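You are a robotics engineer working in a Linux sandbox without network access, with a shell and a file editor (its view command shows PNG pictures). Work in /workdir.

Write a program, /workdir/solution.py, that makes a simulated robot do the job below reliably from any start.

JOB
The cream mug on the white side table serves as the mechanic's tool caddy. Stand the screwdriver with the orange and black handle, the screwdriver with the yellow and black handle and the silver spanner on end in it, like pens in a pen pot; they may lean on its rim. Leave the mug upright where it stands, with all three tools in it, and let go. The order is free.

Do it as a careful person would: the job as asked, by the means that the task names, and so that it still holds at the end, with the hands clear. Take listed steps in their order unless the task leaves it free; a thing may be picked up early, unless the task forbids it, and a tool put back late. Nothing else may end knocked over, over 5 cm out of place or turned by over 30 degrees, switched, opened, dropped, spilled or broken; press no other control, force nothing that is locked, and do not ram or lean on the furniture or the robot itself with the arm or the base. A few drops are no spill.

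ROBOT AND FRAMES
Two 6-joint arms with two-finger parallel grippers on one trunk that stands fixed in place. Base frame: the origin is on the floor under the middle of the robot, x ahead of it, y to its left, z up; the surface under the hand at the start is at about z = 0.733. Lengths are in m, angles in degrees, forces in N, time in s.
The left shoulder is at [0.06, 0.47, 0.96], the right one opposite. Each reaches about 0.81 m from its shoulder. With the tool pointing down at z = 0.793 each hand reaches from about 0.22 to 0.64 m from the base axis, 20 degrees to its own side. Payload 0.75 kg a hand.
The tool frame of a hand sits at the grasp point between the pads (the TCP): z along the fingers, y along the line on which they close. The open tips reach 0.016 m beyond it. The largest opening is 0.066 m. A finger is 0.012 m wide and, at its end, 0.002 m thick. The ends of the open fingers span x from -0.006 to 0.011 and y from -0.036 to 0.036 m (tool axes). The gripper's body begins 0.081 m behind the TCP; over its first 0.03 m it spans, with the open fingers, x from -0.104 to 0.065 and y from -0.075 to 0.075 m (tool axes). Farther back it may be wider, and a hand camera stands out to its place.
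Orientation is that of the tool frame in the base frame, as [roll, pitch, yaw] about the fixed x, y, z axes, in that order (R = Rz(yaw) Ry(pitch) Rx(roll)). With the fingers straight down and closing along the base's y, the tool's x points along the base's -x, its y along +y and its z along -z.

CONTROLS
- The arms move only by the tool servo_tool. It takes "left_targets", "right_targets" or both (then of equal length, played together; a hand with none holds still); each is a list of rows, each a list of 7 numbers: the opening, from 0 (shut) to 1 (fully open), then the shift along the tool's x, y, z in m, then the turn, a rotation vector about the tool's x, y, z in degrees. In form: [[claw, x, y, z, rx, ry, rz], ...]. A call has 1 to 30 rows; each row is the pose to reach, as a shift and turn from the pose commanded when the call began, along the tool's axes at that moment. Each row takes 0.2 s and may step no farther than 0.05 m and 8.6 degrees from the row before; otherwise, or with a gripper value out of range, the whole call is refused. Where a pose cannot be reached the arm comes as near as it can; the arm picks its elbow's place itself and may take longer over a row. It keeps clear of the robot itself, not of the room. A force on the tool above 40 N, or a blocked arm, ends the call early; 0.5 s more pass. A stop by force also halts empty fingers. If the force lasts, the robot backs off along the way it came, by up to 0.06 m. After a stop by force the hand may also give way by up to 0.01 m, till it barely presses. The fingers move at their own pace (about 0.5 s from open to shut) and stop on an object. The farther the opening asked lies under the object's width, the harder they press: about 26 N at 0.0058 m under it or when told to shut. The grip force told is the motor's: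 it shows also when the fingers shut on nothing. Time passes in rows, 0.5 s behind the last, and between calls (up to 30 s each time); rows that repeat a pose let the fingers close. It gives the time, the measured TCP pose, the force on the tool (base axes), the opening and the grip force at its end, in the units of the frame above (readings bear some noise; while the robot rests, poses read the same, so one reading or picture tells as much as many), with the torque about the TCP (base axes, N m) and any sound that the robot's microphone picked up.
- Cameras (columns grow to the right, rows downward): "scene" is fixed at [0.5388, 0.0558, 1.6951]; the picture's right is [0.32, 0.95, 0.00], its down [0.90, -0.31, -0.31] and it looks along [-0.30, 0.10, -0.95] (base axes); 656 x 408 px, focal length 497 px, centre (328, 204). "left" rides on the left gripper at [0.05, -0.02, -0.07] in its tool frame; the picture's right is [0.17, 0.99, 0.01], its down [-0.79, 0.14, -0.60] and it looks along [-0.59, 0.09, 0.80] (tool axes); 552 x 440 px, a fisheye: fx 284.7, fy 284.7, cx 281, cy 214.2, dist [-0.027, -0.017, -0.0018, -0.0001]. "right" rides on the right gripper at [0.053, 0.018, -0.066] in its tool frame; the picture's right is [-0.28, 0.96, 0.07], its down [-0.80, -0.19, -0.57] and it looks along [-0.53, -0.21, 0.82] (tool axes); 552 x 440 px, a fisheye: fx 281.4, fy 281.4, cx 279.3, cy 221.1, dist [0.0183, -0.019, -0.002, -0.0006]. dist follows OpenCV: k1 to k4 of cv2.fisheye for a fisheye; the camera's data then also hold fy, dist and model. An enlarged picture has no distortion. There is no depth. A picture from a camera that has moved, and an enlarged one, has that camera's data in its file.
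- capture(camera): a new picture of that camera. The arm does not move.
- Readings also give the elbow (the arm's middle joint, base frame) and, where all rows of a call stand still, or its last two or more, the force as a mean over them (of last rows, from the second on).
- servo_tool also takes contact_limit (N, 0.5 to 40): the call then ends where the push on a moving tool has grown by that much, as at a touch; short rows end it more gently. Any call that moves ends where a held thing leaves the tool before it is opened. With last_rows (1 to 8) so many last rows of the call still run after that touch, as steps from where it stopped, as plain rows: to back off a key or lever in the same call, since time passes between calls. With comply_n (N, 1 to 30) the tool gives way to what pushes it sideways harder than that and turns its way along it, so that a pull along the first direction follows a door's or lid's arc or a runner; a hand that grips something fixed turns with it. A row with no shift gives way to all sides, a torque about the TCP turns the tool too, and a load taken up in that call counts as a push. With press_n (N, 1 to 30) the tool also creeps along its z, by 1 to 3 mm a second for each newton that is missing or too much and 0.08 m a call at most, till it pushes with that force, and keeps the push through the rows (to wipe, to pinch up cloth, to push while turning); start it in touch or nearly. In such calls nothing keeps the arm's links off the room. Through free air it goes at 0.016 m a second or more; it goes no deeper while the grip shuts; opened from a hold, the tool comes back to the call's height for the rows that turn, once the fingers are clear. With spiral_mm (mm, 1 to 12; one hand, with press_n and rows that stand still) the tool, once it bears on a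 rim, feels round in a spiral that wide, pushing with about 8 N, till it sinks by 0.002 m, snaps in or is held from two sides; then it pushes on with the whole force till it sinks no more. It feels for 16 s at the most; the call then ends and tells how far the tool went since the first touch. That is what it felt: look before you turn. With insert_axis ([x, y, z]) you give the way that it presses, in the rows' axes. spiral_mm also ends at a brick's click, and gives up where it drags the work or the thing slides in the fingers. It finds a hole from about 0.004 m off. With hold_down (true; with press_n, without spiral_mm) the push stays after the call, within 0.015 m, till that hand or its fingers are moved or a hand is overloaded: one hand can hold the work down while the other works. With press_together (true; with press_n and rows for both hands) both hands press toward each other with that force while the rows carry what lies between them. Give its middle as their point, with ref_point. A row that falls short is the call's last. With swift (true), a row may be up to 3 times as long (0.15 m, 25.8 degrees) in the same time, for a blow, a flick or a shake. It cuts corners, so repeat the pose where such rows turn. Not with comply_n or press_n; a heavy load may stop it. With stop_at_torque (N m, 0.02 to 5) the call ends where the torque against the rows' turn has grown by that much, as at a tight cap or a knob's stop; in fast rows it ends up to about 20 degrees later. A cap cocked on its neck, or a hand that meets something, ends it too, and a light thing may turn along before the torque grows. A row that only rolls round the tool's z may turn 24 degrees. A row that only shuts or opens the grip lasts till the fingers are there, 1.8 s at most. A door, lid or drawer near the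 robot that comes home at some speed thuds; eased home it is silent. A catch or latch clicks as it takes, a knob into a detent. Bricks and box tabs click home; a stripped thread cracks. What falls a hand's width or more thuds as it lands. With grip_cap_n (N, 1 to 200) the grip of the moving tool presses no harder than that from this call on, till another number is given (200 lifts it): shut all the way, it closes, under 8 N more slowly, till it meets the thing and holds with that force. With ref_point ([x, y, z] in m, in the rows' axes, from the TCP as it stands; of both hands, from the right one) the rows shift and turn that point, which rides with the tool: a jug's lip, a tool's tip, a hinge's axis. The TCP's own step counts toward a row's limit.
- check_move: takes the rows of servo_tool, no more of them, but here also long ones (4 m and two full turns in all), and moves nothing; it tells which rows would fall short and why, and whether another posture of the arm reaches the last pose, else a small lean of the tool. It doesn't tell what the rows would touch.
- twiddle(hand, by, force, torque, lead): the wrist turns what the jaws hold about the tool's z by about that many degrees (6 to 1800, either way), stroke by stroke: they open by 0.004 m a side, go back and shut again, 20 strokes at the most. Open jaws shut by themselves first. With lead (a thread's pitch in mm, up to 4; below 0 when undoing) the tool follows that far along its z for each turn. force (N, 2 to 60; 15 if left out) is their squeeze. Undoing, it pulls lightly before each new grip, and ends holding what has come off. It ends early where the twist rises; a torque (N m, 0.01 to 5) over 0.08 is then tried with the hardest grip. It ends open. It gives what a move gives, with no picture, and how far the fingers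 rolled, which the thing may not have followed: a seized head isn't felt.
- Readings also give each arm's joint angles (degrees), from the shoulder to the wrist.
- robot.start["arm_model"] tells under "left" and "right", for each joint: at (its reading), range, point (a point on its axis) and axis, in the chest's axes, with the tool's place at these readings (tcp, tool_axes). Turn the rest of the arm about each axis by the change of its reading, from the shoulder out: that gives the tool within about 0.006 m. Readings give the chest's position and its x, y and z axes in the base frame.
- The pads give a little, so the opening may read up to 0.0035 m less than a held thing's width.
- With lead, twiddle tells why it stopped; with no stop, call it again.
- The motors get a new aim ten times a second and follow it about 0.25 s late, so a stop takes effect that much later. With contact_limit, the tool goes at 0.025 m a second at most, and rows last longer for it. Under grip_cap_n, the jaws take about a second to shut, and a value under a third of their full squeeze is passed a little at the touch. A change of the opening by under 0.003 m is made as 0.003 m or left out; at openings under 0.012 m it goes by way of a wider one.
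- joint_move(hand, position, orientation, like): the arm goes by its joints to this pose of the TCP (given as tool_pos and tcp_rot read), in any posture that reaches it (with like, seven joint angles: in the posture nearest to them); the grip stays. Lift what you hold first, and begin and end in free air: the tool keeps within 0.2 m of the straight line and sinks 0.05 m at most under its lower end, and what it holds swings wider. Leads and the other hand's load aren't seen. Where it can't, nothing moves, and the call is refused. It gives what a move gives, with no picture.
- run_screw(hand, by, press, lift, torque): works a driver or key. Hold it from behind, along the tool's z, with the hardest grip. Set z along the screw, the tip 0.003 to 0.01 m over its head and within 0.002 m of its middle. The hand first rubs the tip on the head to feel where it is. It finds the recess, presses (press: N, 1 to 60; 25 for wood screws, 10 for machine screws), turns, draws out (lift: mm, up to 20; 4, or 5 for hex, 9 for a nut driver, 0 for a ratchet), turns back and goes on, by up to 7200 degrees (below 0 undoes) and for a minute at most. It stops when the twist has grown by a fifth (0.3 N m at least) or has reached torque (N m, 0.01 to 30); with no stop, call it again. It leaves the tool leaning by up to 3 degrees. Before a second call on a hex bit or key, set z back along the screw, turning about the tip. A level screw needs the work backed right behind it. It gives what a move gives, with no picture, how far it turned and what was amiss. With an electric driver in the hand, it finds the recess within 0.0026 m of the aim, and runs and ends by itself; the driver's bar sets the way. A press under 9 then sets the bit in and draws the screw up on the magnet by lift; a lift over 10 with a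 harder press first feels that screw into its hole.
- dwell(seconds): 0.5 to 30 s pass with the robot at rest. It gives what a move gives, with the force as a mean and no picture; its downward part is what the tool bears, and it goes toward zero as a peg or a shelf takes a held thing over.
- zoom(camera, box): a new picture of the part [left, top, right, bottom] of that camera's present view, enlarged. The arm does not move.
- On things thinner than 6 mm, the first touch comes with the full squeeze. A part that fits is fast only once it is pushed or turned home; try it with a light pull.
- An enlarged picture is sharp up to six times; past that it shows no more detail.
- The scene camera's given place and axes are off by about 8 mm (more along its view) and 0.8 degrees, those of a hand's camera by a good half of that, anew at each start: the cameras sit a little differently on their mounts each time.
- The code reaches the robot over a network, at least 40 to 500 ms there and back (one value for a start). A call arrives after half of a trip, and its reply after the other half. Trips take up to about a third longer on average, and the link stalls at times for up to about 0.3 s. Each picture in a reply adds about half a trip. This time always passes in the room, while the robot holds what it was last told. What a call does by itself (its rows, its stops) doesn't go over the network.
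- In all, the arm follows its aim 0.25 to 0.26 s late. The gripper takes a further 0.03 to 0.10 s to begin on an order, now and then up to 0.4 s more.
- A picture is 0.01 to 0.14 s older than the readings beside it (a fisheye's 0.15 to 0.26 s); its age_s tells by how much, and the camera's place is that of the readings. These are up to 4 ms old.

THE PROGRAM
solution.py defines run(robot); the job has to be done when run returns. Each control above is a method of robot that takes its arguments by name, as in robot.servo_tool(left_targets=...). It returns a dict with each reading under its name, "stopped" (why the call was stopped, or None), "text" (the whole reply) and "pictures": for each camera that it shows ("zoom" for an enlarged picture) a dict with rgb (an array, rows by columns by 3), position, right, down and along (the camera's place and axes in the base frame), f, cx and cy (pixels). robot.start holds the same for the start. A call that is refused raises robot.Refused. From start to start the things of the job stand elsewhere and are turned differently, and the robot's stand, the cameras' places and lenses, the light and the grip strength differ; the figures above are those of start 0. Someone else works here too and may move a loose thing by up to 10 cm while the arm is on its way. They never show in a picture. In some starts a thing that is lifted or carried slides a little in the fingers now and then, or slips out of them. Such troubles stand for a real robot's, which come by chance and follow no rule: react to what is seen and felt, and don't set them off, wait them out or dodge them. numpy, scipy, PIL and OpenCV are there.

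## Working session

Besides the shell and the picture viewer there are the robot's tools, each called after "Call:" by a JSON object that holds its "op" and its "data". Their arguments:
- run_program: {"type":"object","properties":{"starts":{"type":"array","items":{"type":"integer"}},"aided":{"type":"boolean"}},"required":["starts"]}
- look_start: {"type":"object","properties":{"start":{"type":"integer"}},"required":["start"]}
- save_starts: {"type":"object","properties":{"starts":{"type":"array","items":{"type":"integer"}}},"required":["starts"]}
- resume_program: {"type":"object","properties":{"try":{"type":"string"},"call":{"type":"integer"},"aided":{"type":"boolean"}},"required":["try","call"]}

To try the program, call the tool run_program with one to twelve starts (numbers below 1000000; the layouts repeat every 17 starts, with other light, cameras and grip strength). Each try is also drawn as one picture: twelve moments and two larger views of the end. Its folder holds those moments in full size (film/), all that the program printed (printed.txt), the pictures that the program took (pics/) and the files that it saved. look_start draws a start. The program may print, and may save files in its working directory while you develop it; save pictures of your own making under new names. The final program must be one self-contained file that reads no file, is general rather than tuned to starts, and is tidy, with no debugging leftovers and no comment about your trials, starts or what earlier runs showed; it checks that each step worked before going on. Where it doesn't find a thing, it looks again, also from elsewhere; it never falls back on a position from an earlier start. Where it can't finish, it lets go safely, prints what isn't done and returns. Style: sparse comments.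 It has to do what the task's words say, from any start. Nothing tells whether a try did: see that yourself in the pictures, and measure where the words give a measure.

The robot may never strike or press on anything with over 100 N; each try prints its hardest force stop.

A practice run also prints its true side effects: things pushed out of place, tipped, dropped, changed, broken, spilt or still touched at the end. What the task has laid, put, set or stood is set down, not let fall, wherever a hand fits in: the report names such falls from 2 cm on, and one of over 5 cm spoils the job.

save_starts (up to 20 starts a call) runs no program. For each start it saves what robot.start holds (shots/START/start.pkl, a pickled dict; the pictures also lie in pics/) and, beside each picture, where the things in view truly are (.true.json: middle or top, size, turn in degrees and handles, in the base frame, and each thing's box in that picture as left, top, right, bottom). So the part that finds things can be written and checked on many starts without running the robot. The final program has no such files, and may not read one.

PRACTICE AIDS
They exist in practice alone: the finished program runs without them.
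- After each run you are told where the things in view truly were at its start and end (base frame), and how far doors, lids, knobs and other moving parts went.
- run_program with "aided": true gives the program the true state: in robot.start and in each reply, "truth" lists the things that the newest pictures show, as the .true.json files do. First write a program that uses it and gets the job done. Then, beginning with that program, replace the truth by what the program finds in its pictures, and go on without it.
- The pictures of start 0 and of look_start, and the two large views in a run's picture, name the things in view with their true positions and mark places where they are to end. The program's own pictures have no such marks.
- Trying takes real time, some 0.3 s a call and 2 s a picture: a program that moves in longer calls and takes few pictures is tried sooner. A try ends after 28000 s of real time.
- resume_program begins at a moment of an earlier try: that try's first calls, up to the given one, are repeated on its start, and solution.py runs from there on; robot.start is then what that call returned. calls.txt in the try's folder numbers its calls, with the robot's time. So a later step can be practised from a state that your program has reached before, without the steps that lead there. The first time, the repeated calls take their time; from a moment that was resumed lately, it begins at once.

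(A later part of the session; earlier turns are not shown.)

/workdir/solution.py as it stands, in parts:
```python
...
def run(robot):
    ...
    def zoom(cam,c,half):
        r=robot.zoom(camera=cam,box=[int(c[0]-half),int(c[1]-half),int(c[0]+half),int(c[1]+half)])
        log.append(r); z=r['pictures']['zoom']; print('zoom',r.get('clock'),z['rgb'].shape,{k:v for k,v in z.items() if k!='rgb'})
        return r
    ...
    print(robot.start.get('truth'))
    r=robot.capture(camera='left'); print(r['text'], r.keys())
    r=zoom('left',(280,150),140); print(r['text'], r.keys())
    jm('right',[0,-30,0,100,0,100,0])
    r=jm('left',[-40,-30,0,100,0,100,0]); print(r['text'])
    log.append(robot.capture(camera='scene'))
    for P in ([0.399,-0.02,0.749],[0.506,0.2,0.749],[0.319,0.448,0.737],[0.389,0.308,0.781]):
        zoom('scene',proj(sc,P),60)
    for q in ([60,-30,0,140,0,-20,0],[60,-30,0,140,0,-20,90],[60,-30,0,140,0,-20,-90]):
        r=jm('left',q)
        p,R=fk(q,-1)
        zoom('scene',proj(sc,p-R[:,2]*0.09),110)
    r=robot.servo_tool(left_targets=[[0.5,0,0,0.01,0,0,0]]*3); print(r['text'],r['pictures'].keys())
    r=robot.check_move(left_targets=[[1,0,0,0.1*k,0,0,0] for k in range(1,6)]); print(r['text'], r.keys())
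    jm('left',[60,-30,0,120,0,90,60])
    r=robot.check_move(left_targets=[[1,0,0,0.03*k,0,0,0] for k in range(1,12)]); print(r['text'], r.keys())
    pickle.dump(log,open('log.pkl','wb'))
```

Call:
{"op": "run_program", "data": {"starts": [0], "aided": true}}

```text
start 0: the program crashed; ended at 8 s after 11 calls; force stops 0; side effects: none; picture: runs/002_start0/film.png
truly, at the start (base frame, m): cross screwdriver middle [0.399, -0.02, 0.749], turned -167.0 degrees; rod pot top [0.405, 0.3, 0.74], turned 152.0 degrees; cross screwdriver middle [0.506, 0.2, 0.749], turned 164.0 degrees; spanner middle [0.319, 0.448, 0.737], turned 143.0 degrees; mug middle [0.389, 0.308, 0.781], turned 152.0 degrees
truly, at the end (base frame, m): cross screwdriver middle [0.399, -0.02, 0.749], turned -167.0 degrees; rod pot top [0.405, 0.3, 0.74], turned 152.0 degrees; cross screwdriver middle [0.506, 0.2, 0.749], turned 164.0 degrees; spanner middle [0.319, 0.448, 0.737], turned 143.0 degrees; mug middle [0.389, 0.308, 0.781], turned 152.0 degrees
1.152]
right_tcp_rot: [-180.0, 8.6, 179.9]
right_wrist_force: [9.2, 2.3, 11.4]
right_ft_torque: [0.07, 0.43, 0.0]
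right_width: 0.0659
right_finger_force: 0.1
right_joint angles: [0.3, -28.8, 0.0, 99.8, 0.0, 100.5, 0.3]
right_elbow: [-0.0319, -0.4701, 1.2521]
chest position: [-0.0001, 0.0, 0.9598]
chest axes: [[1.0, 0.0, 0.0], [0.0, 1.0, 0.0], [0.0, 0.0, 1.0]]
zoom None (408, 656, 3) {'position': array([0.5388, 0.0558, 1.6951]), 'right': array([0.3238, 0.9461, 0.    ]), 'down': array([ 0.8981, -0.3073, -0.3146]), 'along': array([-0.2976,  0.1018, -0.9492]), 'f': 1690.7, 'cx': 542.2, 'cy': -149.6, 'age_s': 0.079}
zoom None (408, 656, 3) {'position': array([0.5388, 0.0558, 1.6951]), 'right': array([0.3238, 0.9461, 0.    ]), 'down': array([ 0.8981, -0.3073, -0.3146]), 'along': array([-0.2976,  0.1018, -0.9492]), 'f': 1690.7, 'cx': 100.2, 'cy': -204.0, 'age_s': 0.113}
zoom None (408, 656, 3) {'position': array([0.5388, 0.0558, 1.6951]), 'right': array([0.3238, 0.9461, 0.    ]), 'down': array([ 0.8981, -0.3073, -0.3146]), 'along': array([-0.2976,  0.1018, -0.9492]), 'f': 1690.7, 'cx': -168.4, 'cy': 234.6, 'age_s': 0.08}
zoom None (408, 656, 3) {'position': array([0.5388, 0.0558, 1.6951]), 'right': array([0.3238, 0.9461, 0.    ]), 'down': array([ 0.8981, -0.3073, -0.3146]), 'along': array([-0.2976,  0.1018, -0.9492]), 'f': 1690.7, 'cx': -12.0, 'cy': 68.0, 'age_s': 0.114}
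JM left [60, -30, 0, 140, 0, -20, 0] [0.2516 0.1382 1.147 ] -> 7.7 [0.2547, 0.1358, 1.1373] [59.9, -28.9, 0.0, 140.0, 0.4, -19.4, -0.4] [6.6, -9.5, 3.8] None
Traceback (most recent call last):
  File "solution.py", line 40, in run
    zoom('scene',proj(sc,p-R[:,2]*0.09),110)
    ~~~~^^^^^^^^^^^^^^^^^^^^^^^^^^^^^^^^^^^^
  File "solution.py", line 25, in zoom
    r=robot.zoom(camera=cam,box=[int(c[0]-half),int(c[1]-half),int(c[0]+half),int(c[1]+half)])
Refused: -43 is not a number from 0 to 408
```

```bash
cd /workdir; ls runs/002_start0 runs/002_start0/pics; cut -c1-700 runs/002_start0/printed.txt | sed -n 2,14p; cat runs/002_start0/calls.txt | cut -c1-200
python3 - <<'EOF'
import re
s=open('solution.py').read()
s=s.replace("r=robot.zoom(camera=cam,box=[int(c[0]-half),int(c[1]-half),int(c[0]+half),int(c[1]+half)])","H,W=robot.start['pictures'][cam]['rgb'].shape[:2]\n        r=robot.zoom(camera=cam,box=[max(0,int(c[0]-half)),max(0,int(c[1]-half)),min(W,int(c[0]+half)),min(H,int(c[1]+half))])")
s=s.replace("for q in ([60,-30,0,140,0,-20,0],[60,-30,0,140,0,-20,90],[60,-30,0,140,0,-20,-90]):","for q in ([40,10,0,115,0,-35,0],[40,10,0,115,0,-35,90],[40,10,0,115,0,-35,-90],[40,10,0,115,0,-35,-170]):")
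open('solution.py','w').write(s)
EOF
```

```text
runs/002_start0:
calls.txt
film
film.png
pics
printed.txt
solution.py

runs/002_start0/pics:
000_left.json
000_left.png
000_right.json
000_right.png
000_scene.json
000_scene.png
001_left.json
001_left.png
002_zoom.json
002_zoom.png
005_scene.json
005_scene.png
006_zoom.json
006_zoom.png
007_zoom.json
007_zoom.png
008_zoom.json
008_zoom.png
009_zoom.json
009_zoom.png
taken dict_keys(['stopped', 'text', 'taken', 'truth', 'pictures'])
zoom None (552, 552, 3) {'position': array([0.2713, 0.4286, 1.1159]), 'right': array([-0.166 ,  0.9861, -0.0089]), 'down': array([0.7915, 0.1387, 0.5952]), 'along': array([ 0.5882,  0.0918, -0.8035]), 'f': 387.1, 'cx': 278.4, 'cy': 419.1, 'age_s': 0.203}
1.36 times; it has an f, cx and cy of its own dict_keys(['stopped', 'text', '1.36 times; it has an f, cx and cy of its own', 'truth', 'pictures'])
JM right [0, -30, 0, 100, 0, 100, 0] [ 0.2782 -0.47    1.1555] -> 2.5 [0.2813, -0.4689, 1.1523] [0.3, -28.8, 0.0, 99.7, 0.0, 100.5, 0.3] [10.4, 1.7, 11.0] None
JM left [-40, -30, 0, 100, 0, 100, 0] [0.2271 0.6102 1.1555] -> 4.1 [0.2307, 0.6112, 1.1462] [-39.5, -28.7, 0.0, 100.8, -0.1, 99.9, 0.1] [3.6, 1.3, -7.9] None
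clock: 4.1
left_tool_pos: [0.2307, 0.6112, 1.1462]
left_tcp_rot: [179.9, 8.0, -140.3]
left_wrist_force: [3.6, 1.3, -7.9]
left_ft_torque: [0.23, -0.34, 0.01]
left_width: 0.0659
left_finger_force: 0.1
left_joint angles: [-39.5, -28.7, 0.0, 100.8, -0.1, 99.9, 0.1]
1 0.1 s capture
2 0.2 s zoom
3 2.5 s joint_move
4 4.1 s joint_move
5 4.2 s capture
6 4.3 s zoom
7 4.4 s zoom
8 4.5 s zoom
9 4.6 s zoom
10 7.7 s joint_move
```

Call:
{"op": "run_program", "data": {"starts": [0], "aided": true}}

```text
start 0: the program ran to its end; ended at 20 s after 21 calls; force stops 0; side effects: none; picture: runs/003_start0/film.png
truly, at the start (base frame, m): cross screwdriver middle [0.399, -0.02, 0.749], turned -167.0 degrees; rod pot top [0.405, 0.3, 0.74], turned 152.0 degrees; cross screwdriver middle [0.506, 0.2, 0.749], turned 164.0 degrees; spanner middle [0.319, 0.448, 0.737], turned 143.0 degrees; mug middle [0.389, 0.308, 0.781], turned 152.0 degrees
truly, at the end (base frame, m): cross screwdriver middle [0.399, -0.02, 0.749], turned -167.0 degrees; rod pot top [0.405, 0.3, 0.74], turned 152.0 degrees; cross screwdriver middle [0.506, 0.2, 0.749], turned 164.0 degrees; spanner middle [0.319, 0.448, 0.737], turned 143.0 degrees; mug middle [0.389, 0.308, 0.781], turned 152.0 degrees
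3238, 0.9461, 0.    ]), 'down': array([ 0.8981, -0.3073, -0.3146]), 'along': array([-0.2976,  0.1018, -0.9492]), 'f': 922.2, 'cx': 229.7, 'cy': 131.7, 'age_s': 0.102}
JM left [40, 10, 0, 115, 0, -35, -90] [0.4861 0.1125 1.073 ] -> 13.2 [0.4864, 0.1123, 1.0693] [40.0, 10.2, 0.0, 115.1, 0.0, -34.8, -89.9] [-0.3, 0.7, 6.4] None
zoom None (408, 656, 3) {'position': array([0.5388, 0.0558, 1.6951]), 'right': array([0.3238, 0.9461, 0.    ]), 'down': array([ 0.8981, -0.3073, -0.3146]), 'along': array([-0.2976,  0.1018, -0.9492]), 'f': 922.2, 'cx': 229.7, 'cy': 131.7, 'age_s': 0.074}
JM left [40, 10, 0, 115, 0, -35, -170] [0.4861 0.1125 1.073 ] -> 15.1 [0.4864, 0.1123, 1.0691] [40.0, 10.2, 0.0, 115.1, 0.0, -34.8, -169.8] [-1.1, 1.0, 3.8] None
zoom None (408, 656, 3) {'position': array([0.5388, 0.0558, 1.6951]), 'right': array([0.3238, 0.9461, 0.    ]), 'down': array([ 0.8981, -0.3073, -0.3146]), 'along': array([-0.2976,  0.1018, -0.9492]), 'f': 922.2, 'cx': 229.7, 'cy': 131.7, 'age_s': 0.105}
clock: 16.4
left_tool_pos: [0.4911, 0.1084, 1.066]
left_tcp_rot: [95.6, -79.8, 44.5]
left_wrist_force: [-12.0, 9.1, -0.2]
left_mean force: [-11.66, 9.25, -0.21]
left_ft_torque: [-0.35, -0.32, 0.07]
left_width: 0.0329
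left_finger_force: 0.1
left_joint angles: [40.0, 11.4, 0.0, 113.8, 0.0, -34.3, -169.9]
left_elbow: [0.15, 0.3939, 1.242]
right_tool_pos: [0.281, -0.4691, 1.1519]
right_tcp_rot: [-180.0, 8.6, 179.9]
right_wrist_force: [10.0, 1.5, 12.0]
right_mean force: [9.94, 1.52, 11.44]
right_ft_torque: [0.03, 0.42, 0.0]
right_width: 0.0659
right_finger_force: 0.1
right_joint angles: [0.3, -28.8, 0.0, 99.8, 0.0, 100.5, 0.3]
right_elbow: [-0.0319, -0.4701, 1.2521]
left joints allow a turn about the tool's z of: [0.0, -340.0]
chest position: [-0.0001, 0.0, 0.9598]
chest axes: [[1.0, 0.0, 0.0], [0.0, 1.0, 0.0], [0.0, 0.0, 1.0]] dict_keys([])
left hand would fall short: row 3, 4, 5 (row 3: the arm is stretched; short by 0.07 m and 0.0 degrees; no clear posture reaches the last pose from here) dict_keys(['stopped', 'text', 'left hand would fall short', 'truth', 'pictures'])
JM left [60, -30, 0, 120, 0, 90, 60] [0.1608 0.2954 1.0499] -> 20.1 [0.1629, 0.293, 1.0455] [59.8, -28.9, 0.0, 120.0, 0.0, 89.6, 59.8] [8.4, -10.1, 3.9] None
left hand would fall short: row 7, 8, 9, 10, 11 (row 7: the arm would meet the robot's body; short by 0.015 m and 0.0 degrees; no clear posture reaches the last pose from here) dict_keys(['stopped', 'text', 'left hand would fall short', 'truth', 'pictures'])
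```

```bash
cd /workdir; ls runs/003_start0/pics/*zoom.png; python3 -c "
import cv2,glob,numpy as np
f=sorted(glob.glob('runs/003_start0/pics/*zoom.png'))[1:]
ims=[cv2.imread(x) for x in f]
cv2.imwrite('tmp/a.png',np.vstack([np.hstack(ims[0:2]),np.hstack(ims[2:4])]))
g=np.vstack([np.hstack(ims[4:6]),np.hstack(ims[6:8])])
cv2.imwrite('tmp/b.png',(255*(g/255)**0.6).astype(np.uint8))
"
```

```text
runs/003_start0/pics/002_zoom.png
runs/003_start0/pics/006_zoom.png
runs/003_start0/pics/007_zoom.png
runs/003_start0/pics/008_zoom.png
runs/003_start0/pics/009_zoom.png
runs/003_start0/pics/011_zoom.png
runs/003_start0/pics/014_zoom.png
runs/003_start0/pics/016_zoom.png
runs/003_start0/pics/019_zoom.png
```

View /workdir/tmp/a.png

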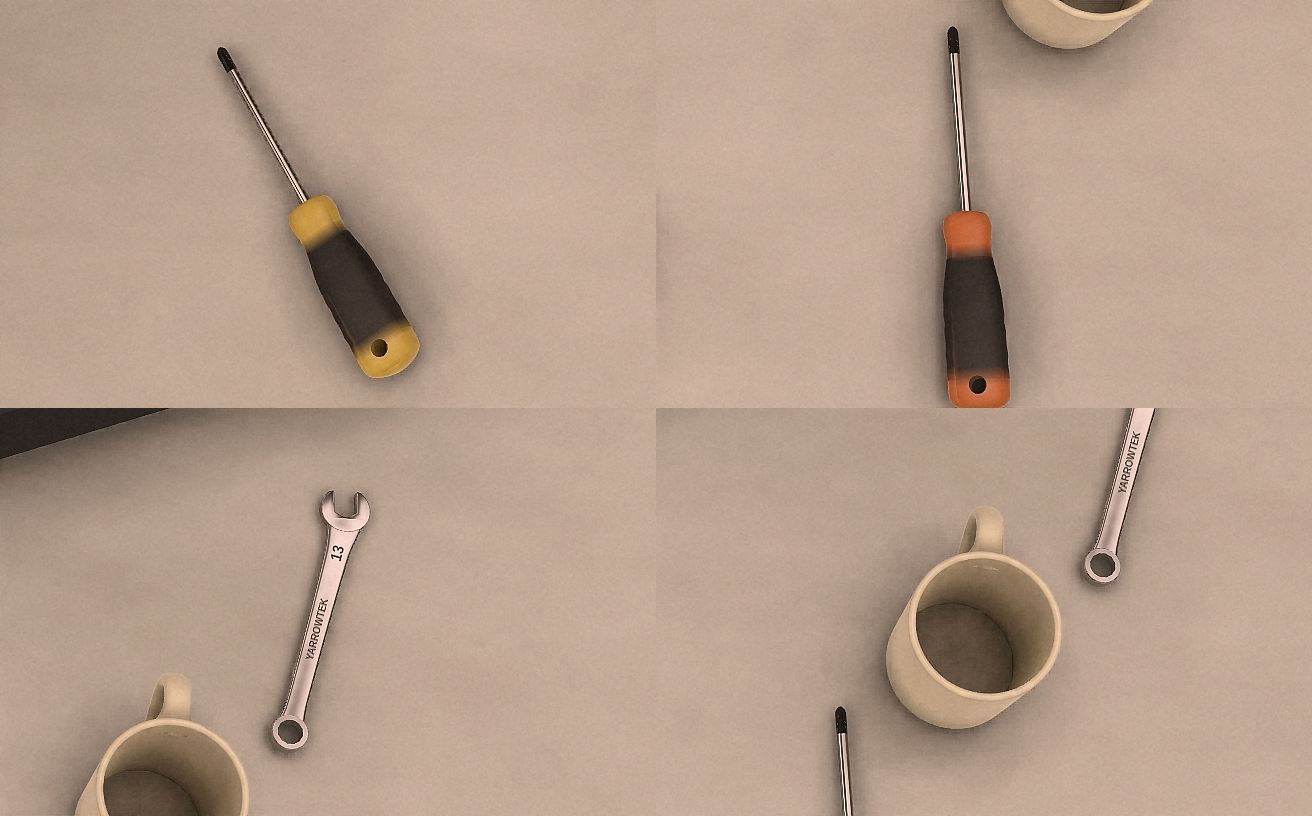

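View /workdir/tmp/b.png

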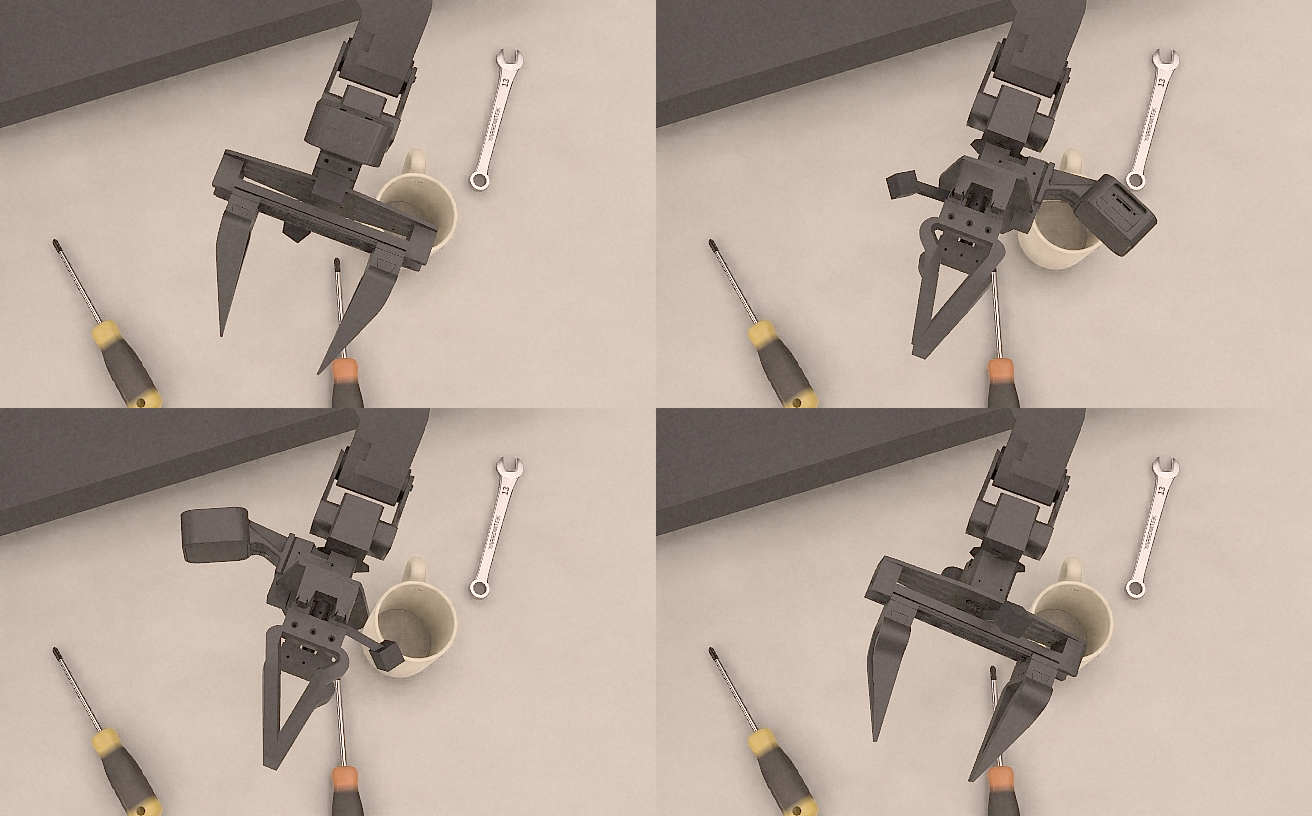

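View /workdir/runs/003_start0/film.png

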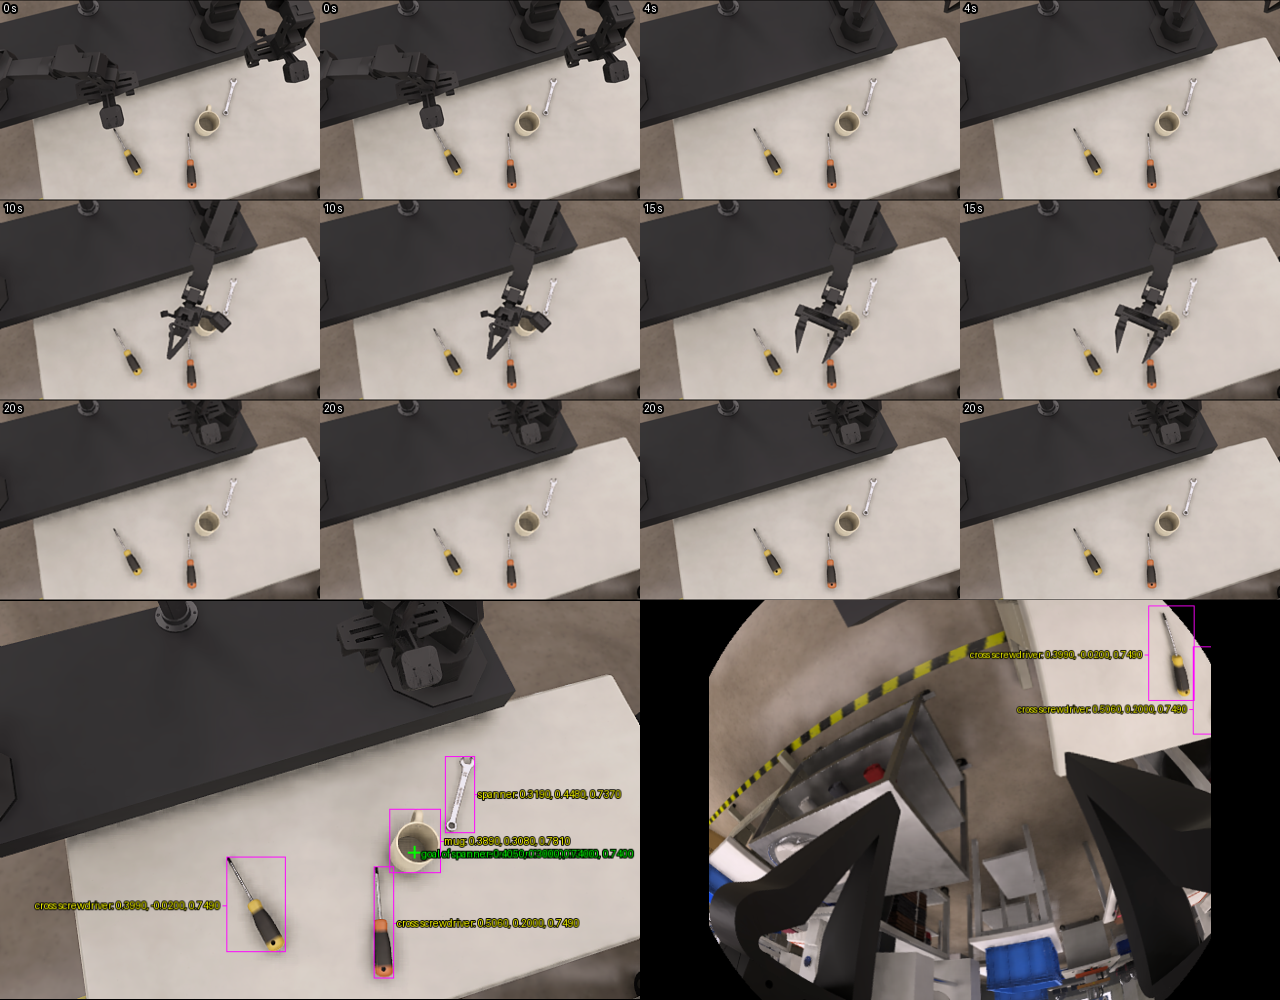

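```bash
cd /workdir; cat > tmp/meas.py <<'EOF'
import pickle,cv2,numpy as np
from scipy.spatial.transform import Rotation as Rot
log=pickle.load(open('runs/003_start0/log.pkl','rb'))
Z=[list(r['pictures'].values())[0] for r in log]
def proj(c,P):
    d=np.asarray(P)-c['position']
    return np.stack([c['cx']+c['f']*(d@c['right'])/(d@c['along']),c['cy']+c['f']*(d@c['down'])/(d@c['along'])],-1)
def rect(c,o,u,v,ur,vr,res,g=1):
    a=np.arange(ur[0],ur[1],res);b=np.arange(vr[0],vr[1],res)
    P=np.array(o)+a[None,:,None]*np.array(u)+b[:,None,None]*np.array(v)
    m=proj(c,P).astype(np.float32)
    im=cv2.remap(c['rgb'],m[...,0],m[...,1],cv2.INTER_CUBIC)[...,::-1].copy()
    im=(255*(im/255)**g).astype(np.uint8)
    ov=im.copy()
    for k in range(int(np.ceil(ur[0]*100)),int(ur[1]*100)+1):
        x=int(round((k/100-ur[0])/res)); cv2.line(ov,(x,0),(x,2000),(255,0,0) if k else (0,0,255),1); cv2.putText(ov,str(k),(x+1,10),0,0.35,(0,0,255)); cv2.putText(im,str(k),(x+1,10),0,0.35,(0,0,255))
    for k in range(int(np.ceil(vr[0]*100)),int(vr[1]*100)+1):
        y=int(round((k/100-vr[0])/res)); cv2.line(ov,(0,y),(2000,y),(255,0,0) if k else (0,0,255),1); cv2.putText(ov,str(k),(1,y),0,0.35,(0,0,255)); cv2.putText(im,str(k),(1,y),0,0.35,(0,0,255))
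    return cv2.addWeighted(im,0.75,ov,0.25,0)
def ax(y): y=np.radians(y); return [np.cos(y),np.sin(y),0],[np.sin(y),-np.cos(y),0]
a=rect(Z[2],[0.399,-0.02,0.7485],*ax(-167),(-0.13,0.13),(-0.04,0.04),0.0002)
b=rect(Z[4],[0.319,0.448,0.739],*ax(143),(-0.13,0.13),(-0.04,0.04),0.0002)
cv2.imwrite('tmp/a.png',np.vstack([a,b]))
Rz=lambda a:Rot.from_euler('z',a).as_matrix(); Ry=lambda a:Rot.from_euler('y',a).as_matrix()
def fk(q,s):
    q=np.radians(q)
    A=Rz(s*q[0]); p=np.array([0.06,-s*0.47,0.96])+A@Ry(q[1])@[0.05955,0,0.3]
    B=A@Ry(q[1]+q[3]); p=p+B@[0,0,0.3]
    R=B@Rz(s*q[4])@Ry(q[5])@Rz(s*q[6])
    return p+R@[0,0,0.1997],R
p,R=fk([40,10.2,0,115.1,0,-34.8,90],-1)
a=rect(Z[7],p,R[:,2],R[:,0],(-0.3,0.04),(-0.13,0.09),0.0004,0.6)
p,R=fk([40,10.2,0,115.1,0,-34.8,0],-1)
b=rect(Z[6],p,R[:,2],R[:,1],(-0.3,0.04),(-0.11,0.11),0.0004,0.6)
cv2.imwrite('tmp/b.png',np.vstack([a,b]))
EOF
python3 tmp/meas.py
```

```text
(no output)
```

View /workdir/tmp/a.png

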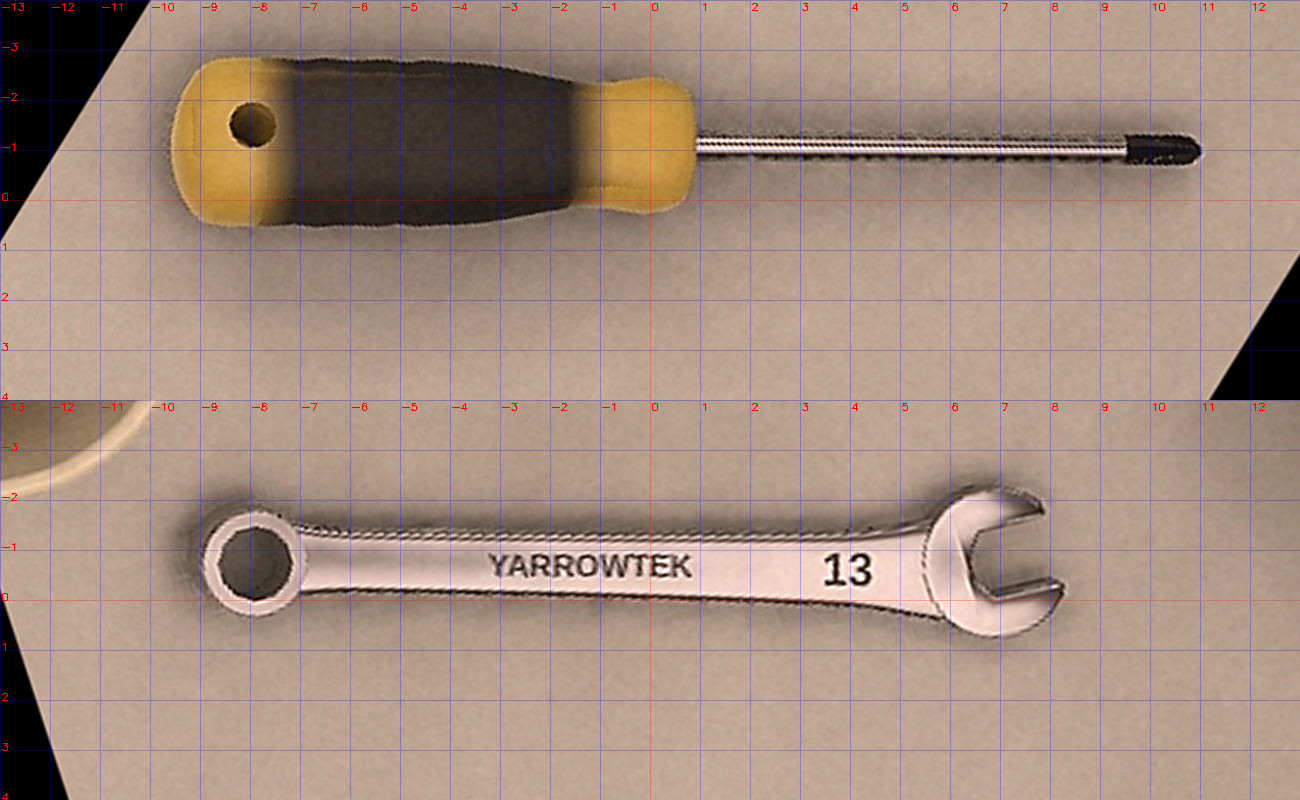

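View /workdir/tmp/b.png

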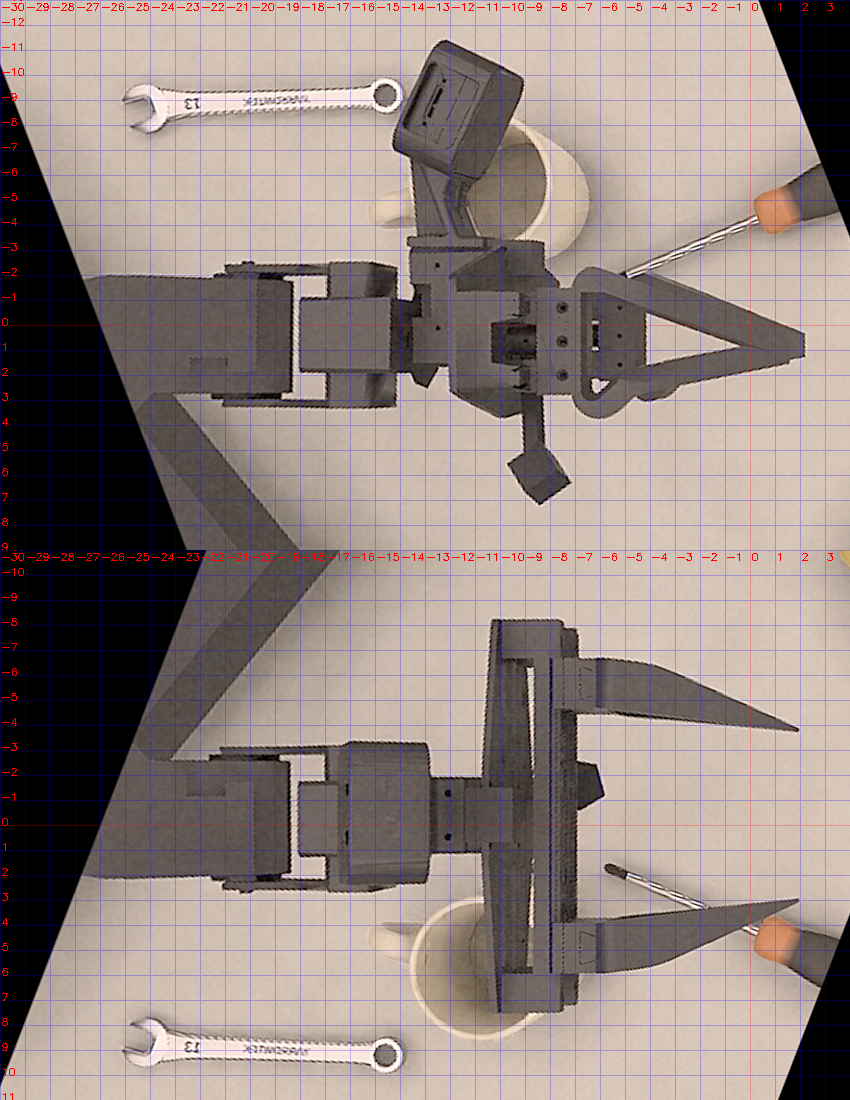

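```bash
cd /workdir; mkdir -p dev; cat > dev/kin0.py <<'EOF'
import numpy as np, pickle, cv2
from scipy.spatial.transform import Rotation as Rot
SG={'left':-1,'right':1}
def Rz(a): c,s=np.cos(a),np.sin(a); return np.array([[c,-s,0],[s,c,0],[0,0,1]])
def Ry(a): c,s=np.cos(a),np.sin(a); return np.array([[c,0,s],[0,1,0],[-s,0,c]])
def Rx(a): c,s=np.cos(a),np.sin(a); return np.array([[1,0,0],[0,c,-s],[0,s,c]])
LO=np.radians([-175,-104,2,-175,-105,-175]);HI=np.radians([175,70,178,175,126,175])
def fk(q,h):
    A=Rz(q[0]); p=np.array([0.06,-SG[h]*0.47,0.96])+A@Ry(q[1])@[0.05955,0,0.3]
    B=A@Ry(q[1]+q[2]); p=p+B@[0,0,0.3]
    R=B@Rz(q[3])@Ry(q[4])@Rz(q[5])
    return p+R@[0,0,0.1997],R
def ik(p,R,h,m=3):
    w=p-0.1997*R[:,2]-np.array([0.06,-SG[h]*0.47,0.96])
    L1=np.hypot(0.05955,0.3);L2=0.3;off=np.arctan2(0.05955,0.3)
    c=(w@w-L1**2-L2**2)/(2*L1*L2)
    if abs(c)>0.98: return []
    b=np.arccos(c)
    q0=np.arctan2(w[1],w[0]);q1=np.arctan2(np.hypot(w[0],w[1]),w[2])-np.arctan2(L2*np.sin(b),L1+L2*c)-off;q2=b+off
    M=(Rz(q0)@Ry(q1+q2)).T@R
    out=[]
    for s in (1,-1):
        q=np.array([q0,q1,q2,np.arctan2(s*M[1,2],s*M[0,2]),s*np.arccos(np.clip(M[2,2],-1,1)),np.arctan2(s*M[2,1],-s*M[2,0])])
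        if np.all(q>LO+np.radians(m)) and np.all(q<HI-np.radians(m)): out.append(q)
    return out
def like(q,h):
    d=np.degrees(q);s=SG[h]
    return [float(x) for x in (s*d[0],d[1],0,d[2],s*d[3],d[4],s*d[5])]
def joints(r,h):
    d=np.radians(r[h+'_joint angles']);s=SG[h]
    return np.array([s*d[0],d[1],d[3],s*d[4],d[5],s*d[6]])
def pose(r,h):
    return np.array(r[h+'_tool_pos']),Rot.from_euler('xyz',r[h+'_tcp_rot'],degrees=True).as_matrix()
EOF
cat dev/kin0.py > solution.py; cat >> solution.py <<'EOF'
def run(robot):
    log=[]
    T=robot.start['truth']; print(T)
    things=T['things'] if isinstance(T,dict) and 'things' in T else T
    cur={h:joints(robot.start,h) for h in SG}
    def jm(h,q):
        p,R=fk(q,h)
        try:
            r=robot.joint_move(hand=h,position=p.tolist(),orientation=Rot.from_matrix(R).as_euler('xyz',degrees=True).tolist(),like=like(q,h))
            print('JM',h,np.degrees(q).round(),'err',np.degrees(joints(r,h)-q).round(1),r['stopped'])
            cur[h]=q
            return r
        except robot.Refused as e:
            print('refused',h,np.degrees(q).round(),e)
    jm('right',np.radians([-40,-30,100,0,100,0]))
    jm('left',np.radians([40,-30,100,0,100,0]))
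    scene=robot.capture(camera='scene')
    C=np.mean([t['centre'] for t in things if 'centre' in t],0)
    rng=np.random.default_rng(1)
    cam=robot.start['pictures']['left'];p0,R0=pose(robot.start,'left')
    cands=[]
    while len(cands)<26:
        R=Rz(rng.uniform(-np.pi,np.pi))@Ry(np.radians(180+rng.choice([-15,0,20,45,60])))@Rx(np.radians(rng.uniform(-10,10)))
        d=R@np.array([-0.45,0,0.89]); hh=rng.uniform(0.3,0.36)
        p=C+rng.uniform(-0.04,0.04,3)*[1,1,0]-d*hh/(-d[2])-R@[0.05,-0.015,-0.068]
        s=ik(p,R,'left',6)
        if s and p[2]>0.96 and p[0]>0.2: cands.append(s[0])
    while cands:
        i=int(np.argmin([np.abs(q-cur['left']).sum() for q in cands])); q=cands.pop(i)
        r=jm('left',q)
        if r:
            r=robot.dwell(seconds=0.5)
            c=robot.capture(camera='left')
            log.append((q,r,c['pictures']['left']))
    pickle.dump((robot.start,scene,log),open('log.pkl','wb'))
    R=Ry(np.pi)
    for z,R in ((1.0,Ry(np.pi)),):
        jm('left',ik(np.array([0.32,0.2,z]),R,'left')[0])
        for dz in (0.15,0.16,0.18,0.2,0.22,0.25,0.28):
            print(dz,robot.check_move(left_targets=[[1,0,0,dz,0,0,0]]+[[1,0.005*k+0.04,0,dz,0,0,0] for k in range(1,30)])['text'].split('(')[-1][:70])
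        print('turned',robot.check_move(left_targets=[[1,0,0,0.25,0,0,-90]]+[[1,0.005*k,0,0.25,0,0,-90] for k in range(1,30)])['text'].split('(')[-1][:70])
EOF
```

```text
(no output)
```

Call:
{"op": "run_program", "data": {"starts": [9,12,14], "aided": true}}

```text
start 9: the program ran to its end; ended at 93 s after 90 calls; force stops 0; side effects: none; picture: runs/004_start9/film.png
truly, at the start (base frame, m): cross screwdriver middle [0.296, -0.032, 0.744], turned -117.0 degrees; rod pot top [0.549, 0.093, 0.736], turned 51.0 degrees; cross screwdriver middle [0.481, -0.091, 0.744], turned -35.0 degrees; spanner middle [0.418, 0.246, 0.733], turned 121.0 degrees; mug middle [0.56, 0.107, 0.776], turned 51.0 degrees
truly, at the end (base frame, m): cross screwdriver middle [0.296, -0.032, 0.744], turned -117.0 degrees; rod pot top [0.549, 0.093, 0.736], turned 51.0 degrees; cross screwdriver middle [0.481, -0.091, 0.744], turned -35.0 degrees; spanner middle [0.418, 0.246, 0.733], turned 121.0 degrees; mug middle [0.56, 0.107, 0.776], turned 51.0 degrees
 left [-23.  47.  41. -45.  99. -89.] err [-0.3  0.3  0.7  0.9 -0.2  0.2] None
JM left [-24.  26.  77. -46.  78. -87.] err [ 0.2  2.6 -0.4  0.5  0.6 -0.2] None
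JM left [-21.  21.  86. -48.  72. -91.] err [-0.2  2.4 -0.1  0.4  0.1  0.5] None
JM left [ -20.   12.   93.  -48.   66. -101.] err [-0.2  2.4 -0.4 -0.   0.6  0.3] None
JM left [ -26.   10.  104.  -50.   46. -104.] err [ 0.2  2.1 -0.1  0.2  0.3  0.7] None
JM left [ -43.   24.   74.  -16.   68. -115.] err [ 0.3  0.1  1.4 -0.3 -0.7  0.4] None
JM left [ -54.   32.   56.   -5.   73. -157.] err [ 0.1  0.5  0.7 -0.1  0.   0.4] None
JM left [ -50.   38.   51.   -1.   71. -168.] err [-0.1  0.1  1.3 -0.4  0.   0.4] None
JM left [-50.  47.  35.  21. 101.  66.] err [-0.1  0.8  0.1 -0.3  0.2  0. ] None
JM left [-57.  46.  35.  23. 100.  64.] err [ 0.2  1.5  0.4 -0.4  0.3  0.4] None
JM left [-51.  48.  30.  11.  84. 143.] err [-0.   0.4  0.8 -0.1 -0.2 -0.3] None
JM left [-57.  32.  58.  13.  74. 150.] err [ 0.1  2.8 -0.2 -0.1  0.2 -0.5] None
JM left [-75.  19.  82.  46.  75.  88.] err [ 0.3  2.3 -0.2 -0.8 -0.3  0.4] None
JM left [-72.  14.  93.  48.  59.  93.] err [-0.3  2.4 -0.3 -0.3  0.7 -0.1] None
JM left [-73.   9. 101.  48.  51.  94.] err [ 0.2  2.2 -0.3 -0.3  0.4 -0.2] None
JM left [-68.  10. 107.  52.  41. 108.] err [-0.4  1.  -0.2 -0.3  0.8 -0.3] None
JM left [-79.   8. 116.  76.  52.  68.] err [ 0.3  1.9 -0.1 -0.6 -0.6  0.4] None
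JM left [-91.   4. 112.  65.  71.  73.] err [ 0.2  1.9  0.8 -0.1 -0.5 -0.1] None
JM left [-90.  15. 104.  66.  70.  70.] err [-0.1  0.1  0.8 -0.5  0.   0.1] None
JM left [-93.  21.  89.  61.  84.  67.] err [ 0.2  0.2  0.8 -0.2 -0.4  0.5] None
JM left [-13.   1.  91. -15.  80.  88.] err [-0.2  2.1 -0.1  0.3  0.4  0. ] None
JM left [-28.  -3. 104.  -9.  66.  53.] err [ 0.1  1.9 -0.3  0.   0.6  0.2] None
JM left [-46.   4.  97.   0.  79. -46.] err [ 0.3  0.1  0.9 -0.3 -0.2  0.5] None
0.15 row 21: the arm would meet the robot's body; short by 0.007 m and 0.0 
0.16 row 20: the arm would meet the robot's body; short by 0.004 m and 0.0 
0.18 row 20: the arm would meet the robot's body; short by 0.007 m and 0.0 
0.2 row 19: the arm would meet the robot's body; short by 0.007 m and 0.0 
0.22 row 17: the arm would meet the robot's body; short by 0.006 m and 0.0 
0.25 row 9: the arm would meet the robot's body; short by 0.003 m and 0.0 d
0.28 row 10: the arm would meet the robot's body; short by 0.007 m and 0.0 
turned row 15: the arm would meet the robot's body; short by 0.003 m and 0.0

start 12: the program ran to its end; ended at 98 s after 90 calls; force stops 1, the hardest at 40 N; side effects: none; picture: runs/004_start12/film.png
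truly, at the start (base frame, m): cross screwdriver middle [0.288, 0.026, 0.75], turned 113.0 degrees; rod pot top [0.492, 0.148, 0.742], turned -100.0 degrees; cross screwdriver middle [0.537, -0.01, 0.75], turned 179.0 degrees; spanner middle [0.504, 0.251, 0.738], turned -14.0 degrees; mug middle [0.489, 0.13, 0.782], turned -100.0 degrees
truly, at the end (base frame, m): cross screwdriver middle [0.288, 0.026, 0.75], turned 113.0 degrees; rod pot top [0.492, 0.148, 0.742], turned -100.0 degrees; cross screwdriver middle [0.537, -0.01, 0.75], turned 179.0 degrees; spanner middle [0.504, 0.251, 0.738], turned -14.0 degrees; mug middle [0.489, 0.13, 0.782], turned -100.0 degrees
1] None
JM left [-63.   4. 113.  51.  37. 112.] err [-0.2  0.5 -0.  -0.2  0.3 -0.6] None
JM left [-75.   2. 123.  79.  48.  68.] err [ 0.2  2.  -0.4 -1.  -0.2  0.8] None
JM left [-88.   7. 113.  68.  68.  69.] err [ 0.3 -0.   1.   0.  -0.7 -0.3] None
JM left [-88.  -4. 120.  66.  68.  74.] err [ 0.2  2.  -0.2 -0.  -0.4 -0.2] None
JM left [-80.  58.  28.  60. 110.  87.] err [-0.1  0.8 -0.1 -0.   0.1  0.4] None
JM left [-50.  50.  24.  22. 106. 112.] err [-0.1  3.3  0.2  0.2  0.4 -0.3] None
JM left [-51.  50.  30.  20.  92. 133.] err [ 0.1  2.4 -0.1  0.1  0.5 -0.5] None
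JM left [-47.  40.  45.  10.  78. 146.] err [ -3.6   9.3 -10.2   6.9  10.4  -8.6] stopped (left hand): the force on the tool passed its limit at 40 N (the readings are from after the stop); the commanded pose is now the measured one
JM left [-53.  26.  67.  12.  71. 154.] err [ 0.1  2.9 -0.4 -0.   0.6 -0. ] None
JM left [-54.  37.  50.  22.  93.  65.] err [ 0.1  0.2  1.1 -0.1 -0.3  0.4] None
JM left [-46.  40.  48.  21.  95.  68.] err [-0.2  0.1  1.  -0.1 -0.4 -0. ] None
JM left [-33.  28.  62. -20.  96. -62.] err [-0.   2.9 -0.4  0.1 -0.1  0.3] None
JM left [-19.  25.  76. -46.  83. -84.] err [-0.2  2.5 -0.   0.8  0.   0.4] None
JM left [-14.  12.  91. -47.  71. -98.] err [-0.3  2.4 -0.1  0.4  0.1  0.4] None
JM left [ -19.    9.  104.  -50.   51. -100.] err [ 0.2  2.4 -0.2  0.2  0.4  0.4] None
JM left [ -38.   20.   78.  -17.   68. -110.] err [ 0.4  0.1  1.1 -0.4 -0.2  0.4] None
JM left [ -49.   26.   64.   -6.   71. -152.] err [ 0.2 -0.   1.2 -0.4 -0.5  0.5] None
JM left [ -46.   32.   59.   -3.   69. -163.] err [-0.1  0.3  0.8 -0.3  0.5  0.5] None
JM left [ -53.   45.   30.    0.  104. -122.] err [ 0.3  0.5  0.5 -0.3 -0.1 -0.3] None
JM left [-19.  47.  40. -45. 103. -86.] err [-0.2  0.4 -0.1  0.7  0.2 -0.1] None
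JM left [-46.   4.  97.   0.  79. -46.] err [ 0.2  2.2 -0.2 -0.2  0.3 -0.4] None
0.15 row 21: the arm would meet the robot's body; short by 0.007 m and 0.0 
0.16 row 20: the arm would meet the robot's body; short by 0.004 m and 0.0 
0.18 row 20: the arm would meet the robot's body; short by 0.007 m and 0.0 
0.2 row 19: the arm would meet the robot's body; short by 0.007 m and 0.0 
0.22 row 17: the arm would meet the robot's body; short by 0.006 m and 0.0 
0.25 row 9: the arm would meet the robot's body; short by 0.003 m and 0.0 d
0.28 row 10: the arm would meet the robot's body; short by 0.008 m and 0.0 
turned row 15: the arm would meet the robot's body; short by 0.003 m and 0.0

start 14: the program ran to its end; ended at 106 s after 90 calls; force stops 0; side effects: none; picture: runs/004_start14/film.png
truly, at the start (base frame, m): cross screwdriver middle [0.349, -0.056, 0.755], turned -88.0 degrees; rod pot top [0.338, 0.249, 0.747], turned 137.0 degrees; cross screwdriver middle [0.539, -0.004, 0.755], turned 41.0 degrees; spanner middle [0.518, 0.192, 0.744], turned 151.0 degrees; mug middle [0.325, 0.261, 0.787], turned 137.0 degrees
truly, at the end (base frame, m): cross screwdriver middle [0.349, -0.056, 0.755], turned -88.0 degrees; rod pot top [0.338, 0.249, 0.747], turned 137.0 degrees; cross screwdriver middle [0.539, -0.004, 0.755], turned 41.0 degrees; spanner middle [0.518, 0.192, 0.744], turned 151.0 degrees; mug middle [0.325, 0.261, 0.787], turned 137.0 degrees
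one
JM left [-74.  11.  92.  46.  74.  88.] err [ 0.1  0.1  1.2  0.  -0.6  0.1] None
JM left [-91.   7. 113.  66.  71.  69.] err [ 0.3  2.1 -0.5 -0.8  0.3  0.2] None
JM left [-92.  -4. 119.  65.  72.  73.] err [ 0.1  1.9 -0.3 -0.1 -0.2 -0.4] None
JM left [-79.   0. 124.  76.  52.  68.] err [-0.2 -0.  -0.3 -0.8  0.4  0.3] None
JM left [-56.  34.  55.  22.  92.  63.] err [-0.2  0.4  0.7  0.1 -0.   0.3] None
JM left [-47.  35.  54.  21.  94.  66.] err [-0.2  0.   1.   0.1 -0.5  0. ] None
JM left [-51.  45.  34.  22. 104.  60.] err [ 0.2 -0.1  1.6 -0.4 -0.8  0. ] None
JM left [-52.  43.  35.  22. 102. 109.] err [ 0.1  2.6 -0.1  0.1  0.2  0. ] None
JM left [-53.  44.  39.  20.  89. 130.] err [ 0.2  0.8  0.3 -0.1  0.  -0.4] None
JM left [-48.  36.  51.  10.  76. 144.] err [-0.2  2.9 -0.3  0.3  0.4 -0.3] None
JM left [-55.  23.  70.  13.  70. 152.] err [ 0.2  2.7 -0.5 -0.3  0.4 -0.3] None
JM left [-82.  57.  29.  59. 111.  85.] err [ 0.2  0.6  0.5 -0.7 -0.2  0.4] None
JM left [-43.  46.  35.  -8. 117. -26.] err [-0.1  3.2 -0.6  0.2  0.1  0.3] None
JM left [-38.  43.  30. -21. 111. -88.] err [-0.2  2.9  0.8  0.3  0.3  0.4] None
JM left [-20.  40.  51. -44. 100. -84.] err [-0.3  3.  -0.6  0.8  0.4 -0.2] None
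JM left [-20.  21.  82. -46.  81. -84.] err [ 0.1  2.7 -0.6  0.5  0.6  0.3] None
JM left [-15.   8.  96. -47.  70. -98.] err [-0.2  2.2 -0.4  0.5  0.3  0.2] None
JM left [ -21.    5.  108.  -50.   50. -101.] err [ 0.2  2.1 -0.4  0.6  0.6 -0.1] None
JM left [-35.  24.  68. -20.  94. -62.] err [ 0.3  0.2  1.  -0.4 -0.2 -0. ] None
JM left [ -52.   23.   68.   -6.   70. -154.] err [ 0.2  1.2  0.6 -0.2  0.3  0.6] None
JM left [ -47.   29.   64.   -2.   67. -165.] err [-0.2  0.4  0.7 -0.1  0.4  0.4] None
JM left [ -55.   40.   39.    0.  101. -124.] err [ 0.1  0.1  1.3 -0.1 -0.7 -0.3] None
JM left [-46.   4.  97.   0.  79. -46.] err [-0.1  2.2 -0.4 -0.   0.5 -0. ] None
0.15 row 21: the arm would meet the robot's body; short by 0.007 m and 0.0 
0.16 row 20: the arm would meet the robot's body; short by 0.004 m and 0.0 
0.18 row 20: the arm would meet the robot's body; short by 0.007 m and 0.0 
0.2 row 19: the arm would meet the robot's body; short by 0.007 m and 0.0 
0.22 row 17: the arm would meet the robot's body; short by 0.006 m and 0.0 
0.25 row 9: the arm would meet the robot's body; short by 0.003 m and 0.0 d
0.28 row 10: the arm would meet the robot's body; short by 0.007 m and 0.0 
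turned row 15: the arm would meet the robot's body; short by 0.003 m and 0.0
```

```bash
cd /workdir; head -c 600 runs/004_start9/printed.txt; python3 -c "
import pickle,cv2,numpy as np
ims=[]
for s in (9,12,14):
    st,sc,log=pickle.load(open(f'runs/004_start{s}/log.pkl','rb'))
    ims+=[cv2.resize(l[2]['rgb'],(386,308)) for l in log[2::6]]
cv2.imwrite('tmp/a.png',np.vstack([np.hstack(ims[4*r:4*r+4]) for r in range(3)])[...,::-1])
"
```

```text
[{'name': 'cross screwdriver', 'centre': [0.296, -0.032, 0.744], 'size': [0.204, 0.034, 0.031], 'yaw': -117.0, 'tilt': 0, 'foot_top_z': [0.729, 0.76], 'handles': [[0.321, 0.018, 0.744]]}, {'name': 'rod pot', 'top': [0.549, 0.093, 0.736], 'size': [0.051, 0.051], 'yaw': 51.0}, {'name': 'cross screwdriver', 'centre': [0.481, -0.091, 0.744], 'size': [0.204, 0.034, 0.031], 'yaw': -35.0, 'tilt': 0, 'foot_top_z': [0.729, 0.76], 'handles': [[0.435, -0.058, 0.744]]}, {'name': 'spanner', 'centre': [0.418, 0.246, 0.733], 'size': [0.174, 0.03, 0.009], 'yaw': 121.0, 'tilt': 1, 'foot_top_z': [0.727, 0.738],
```

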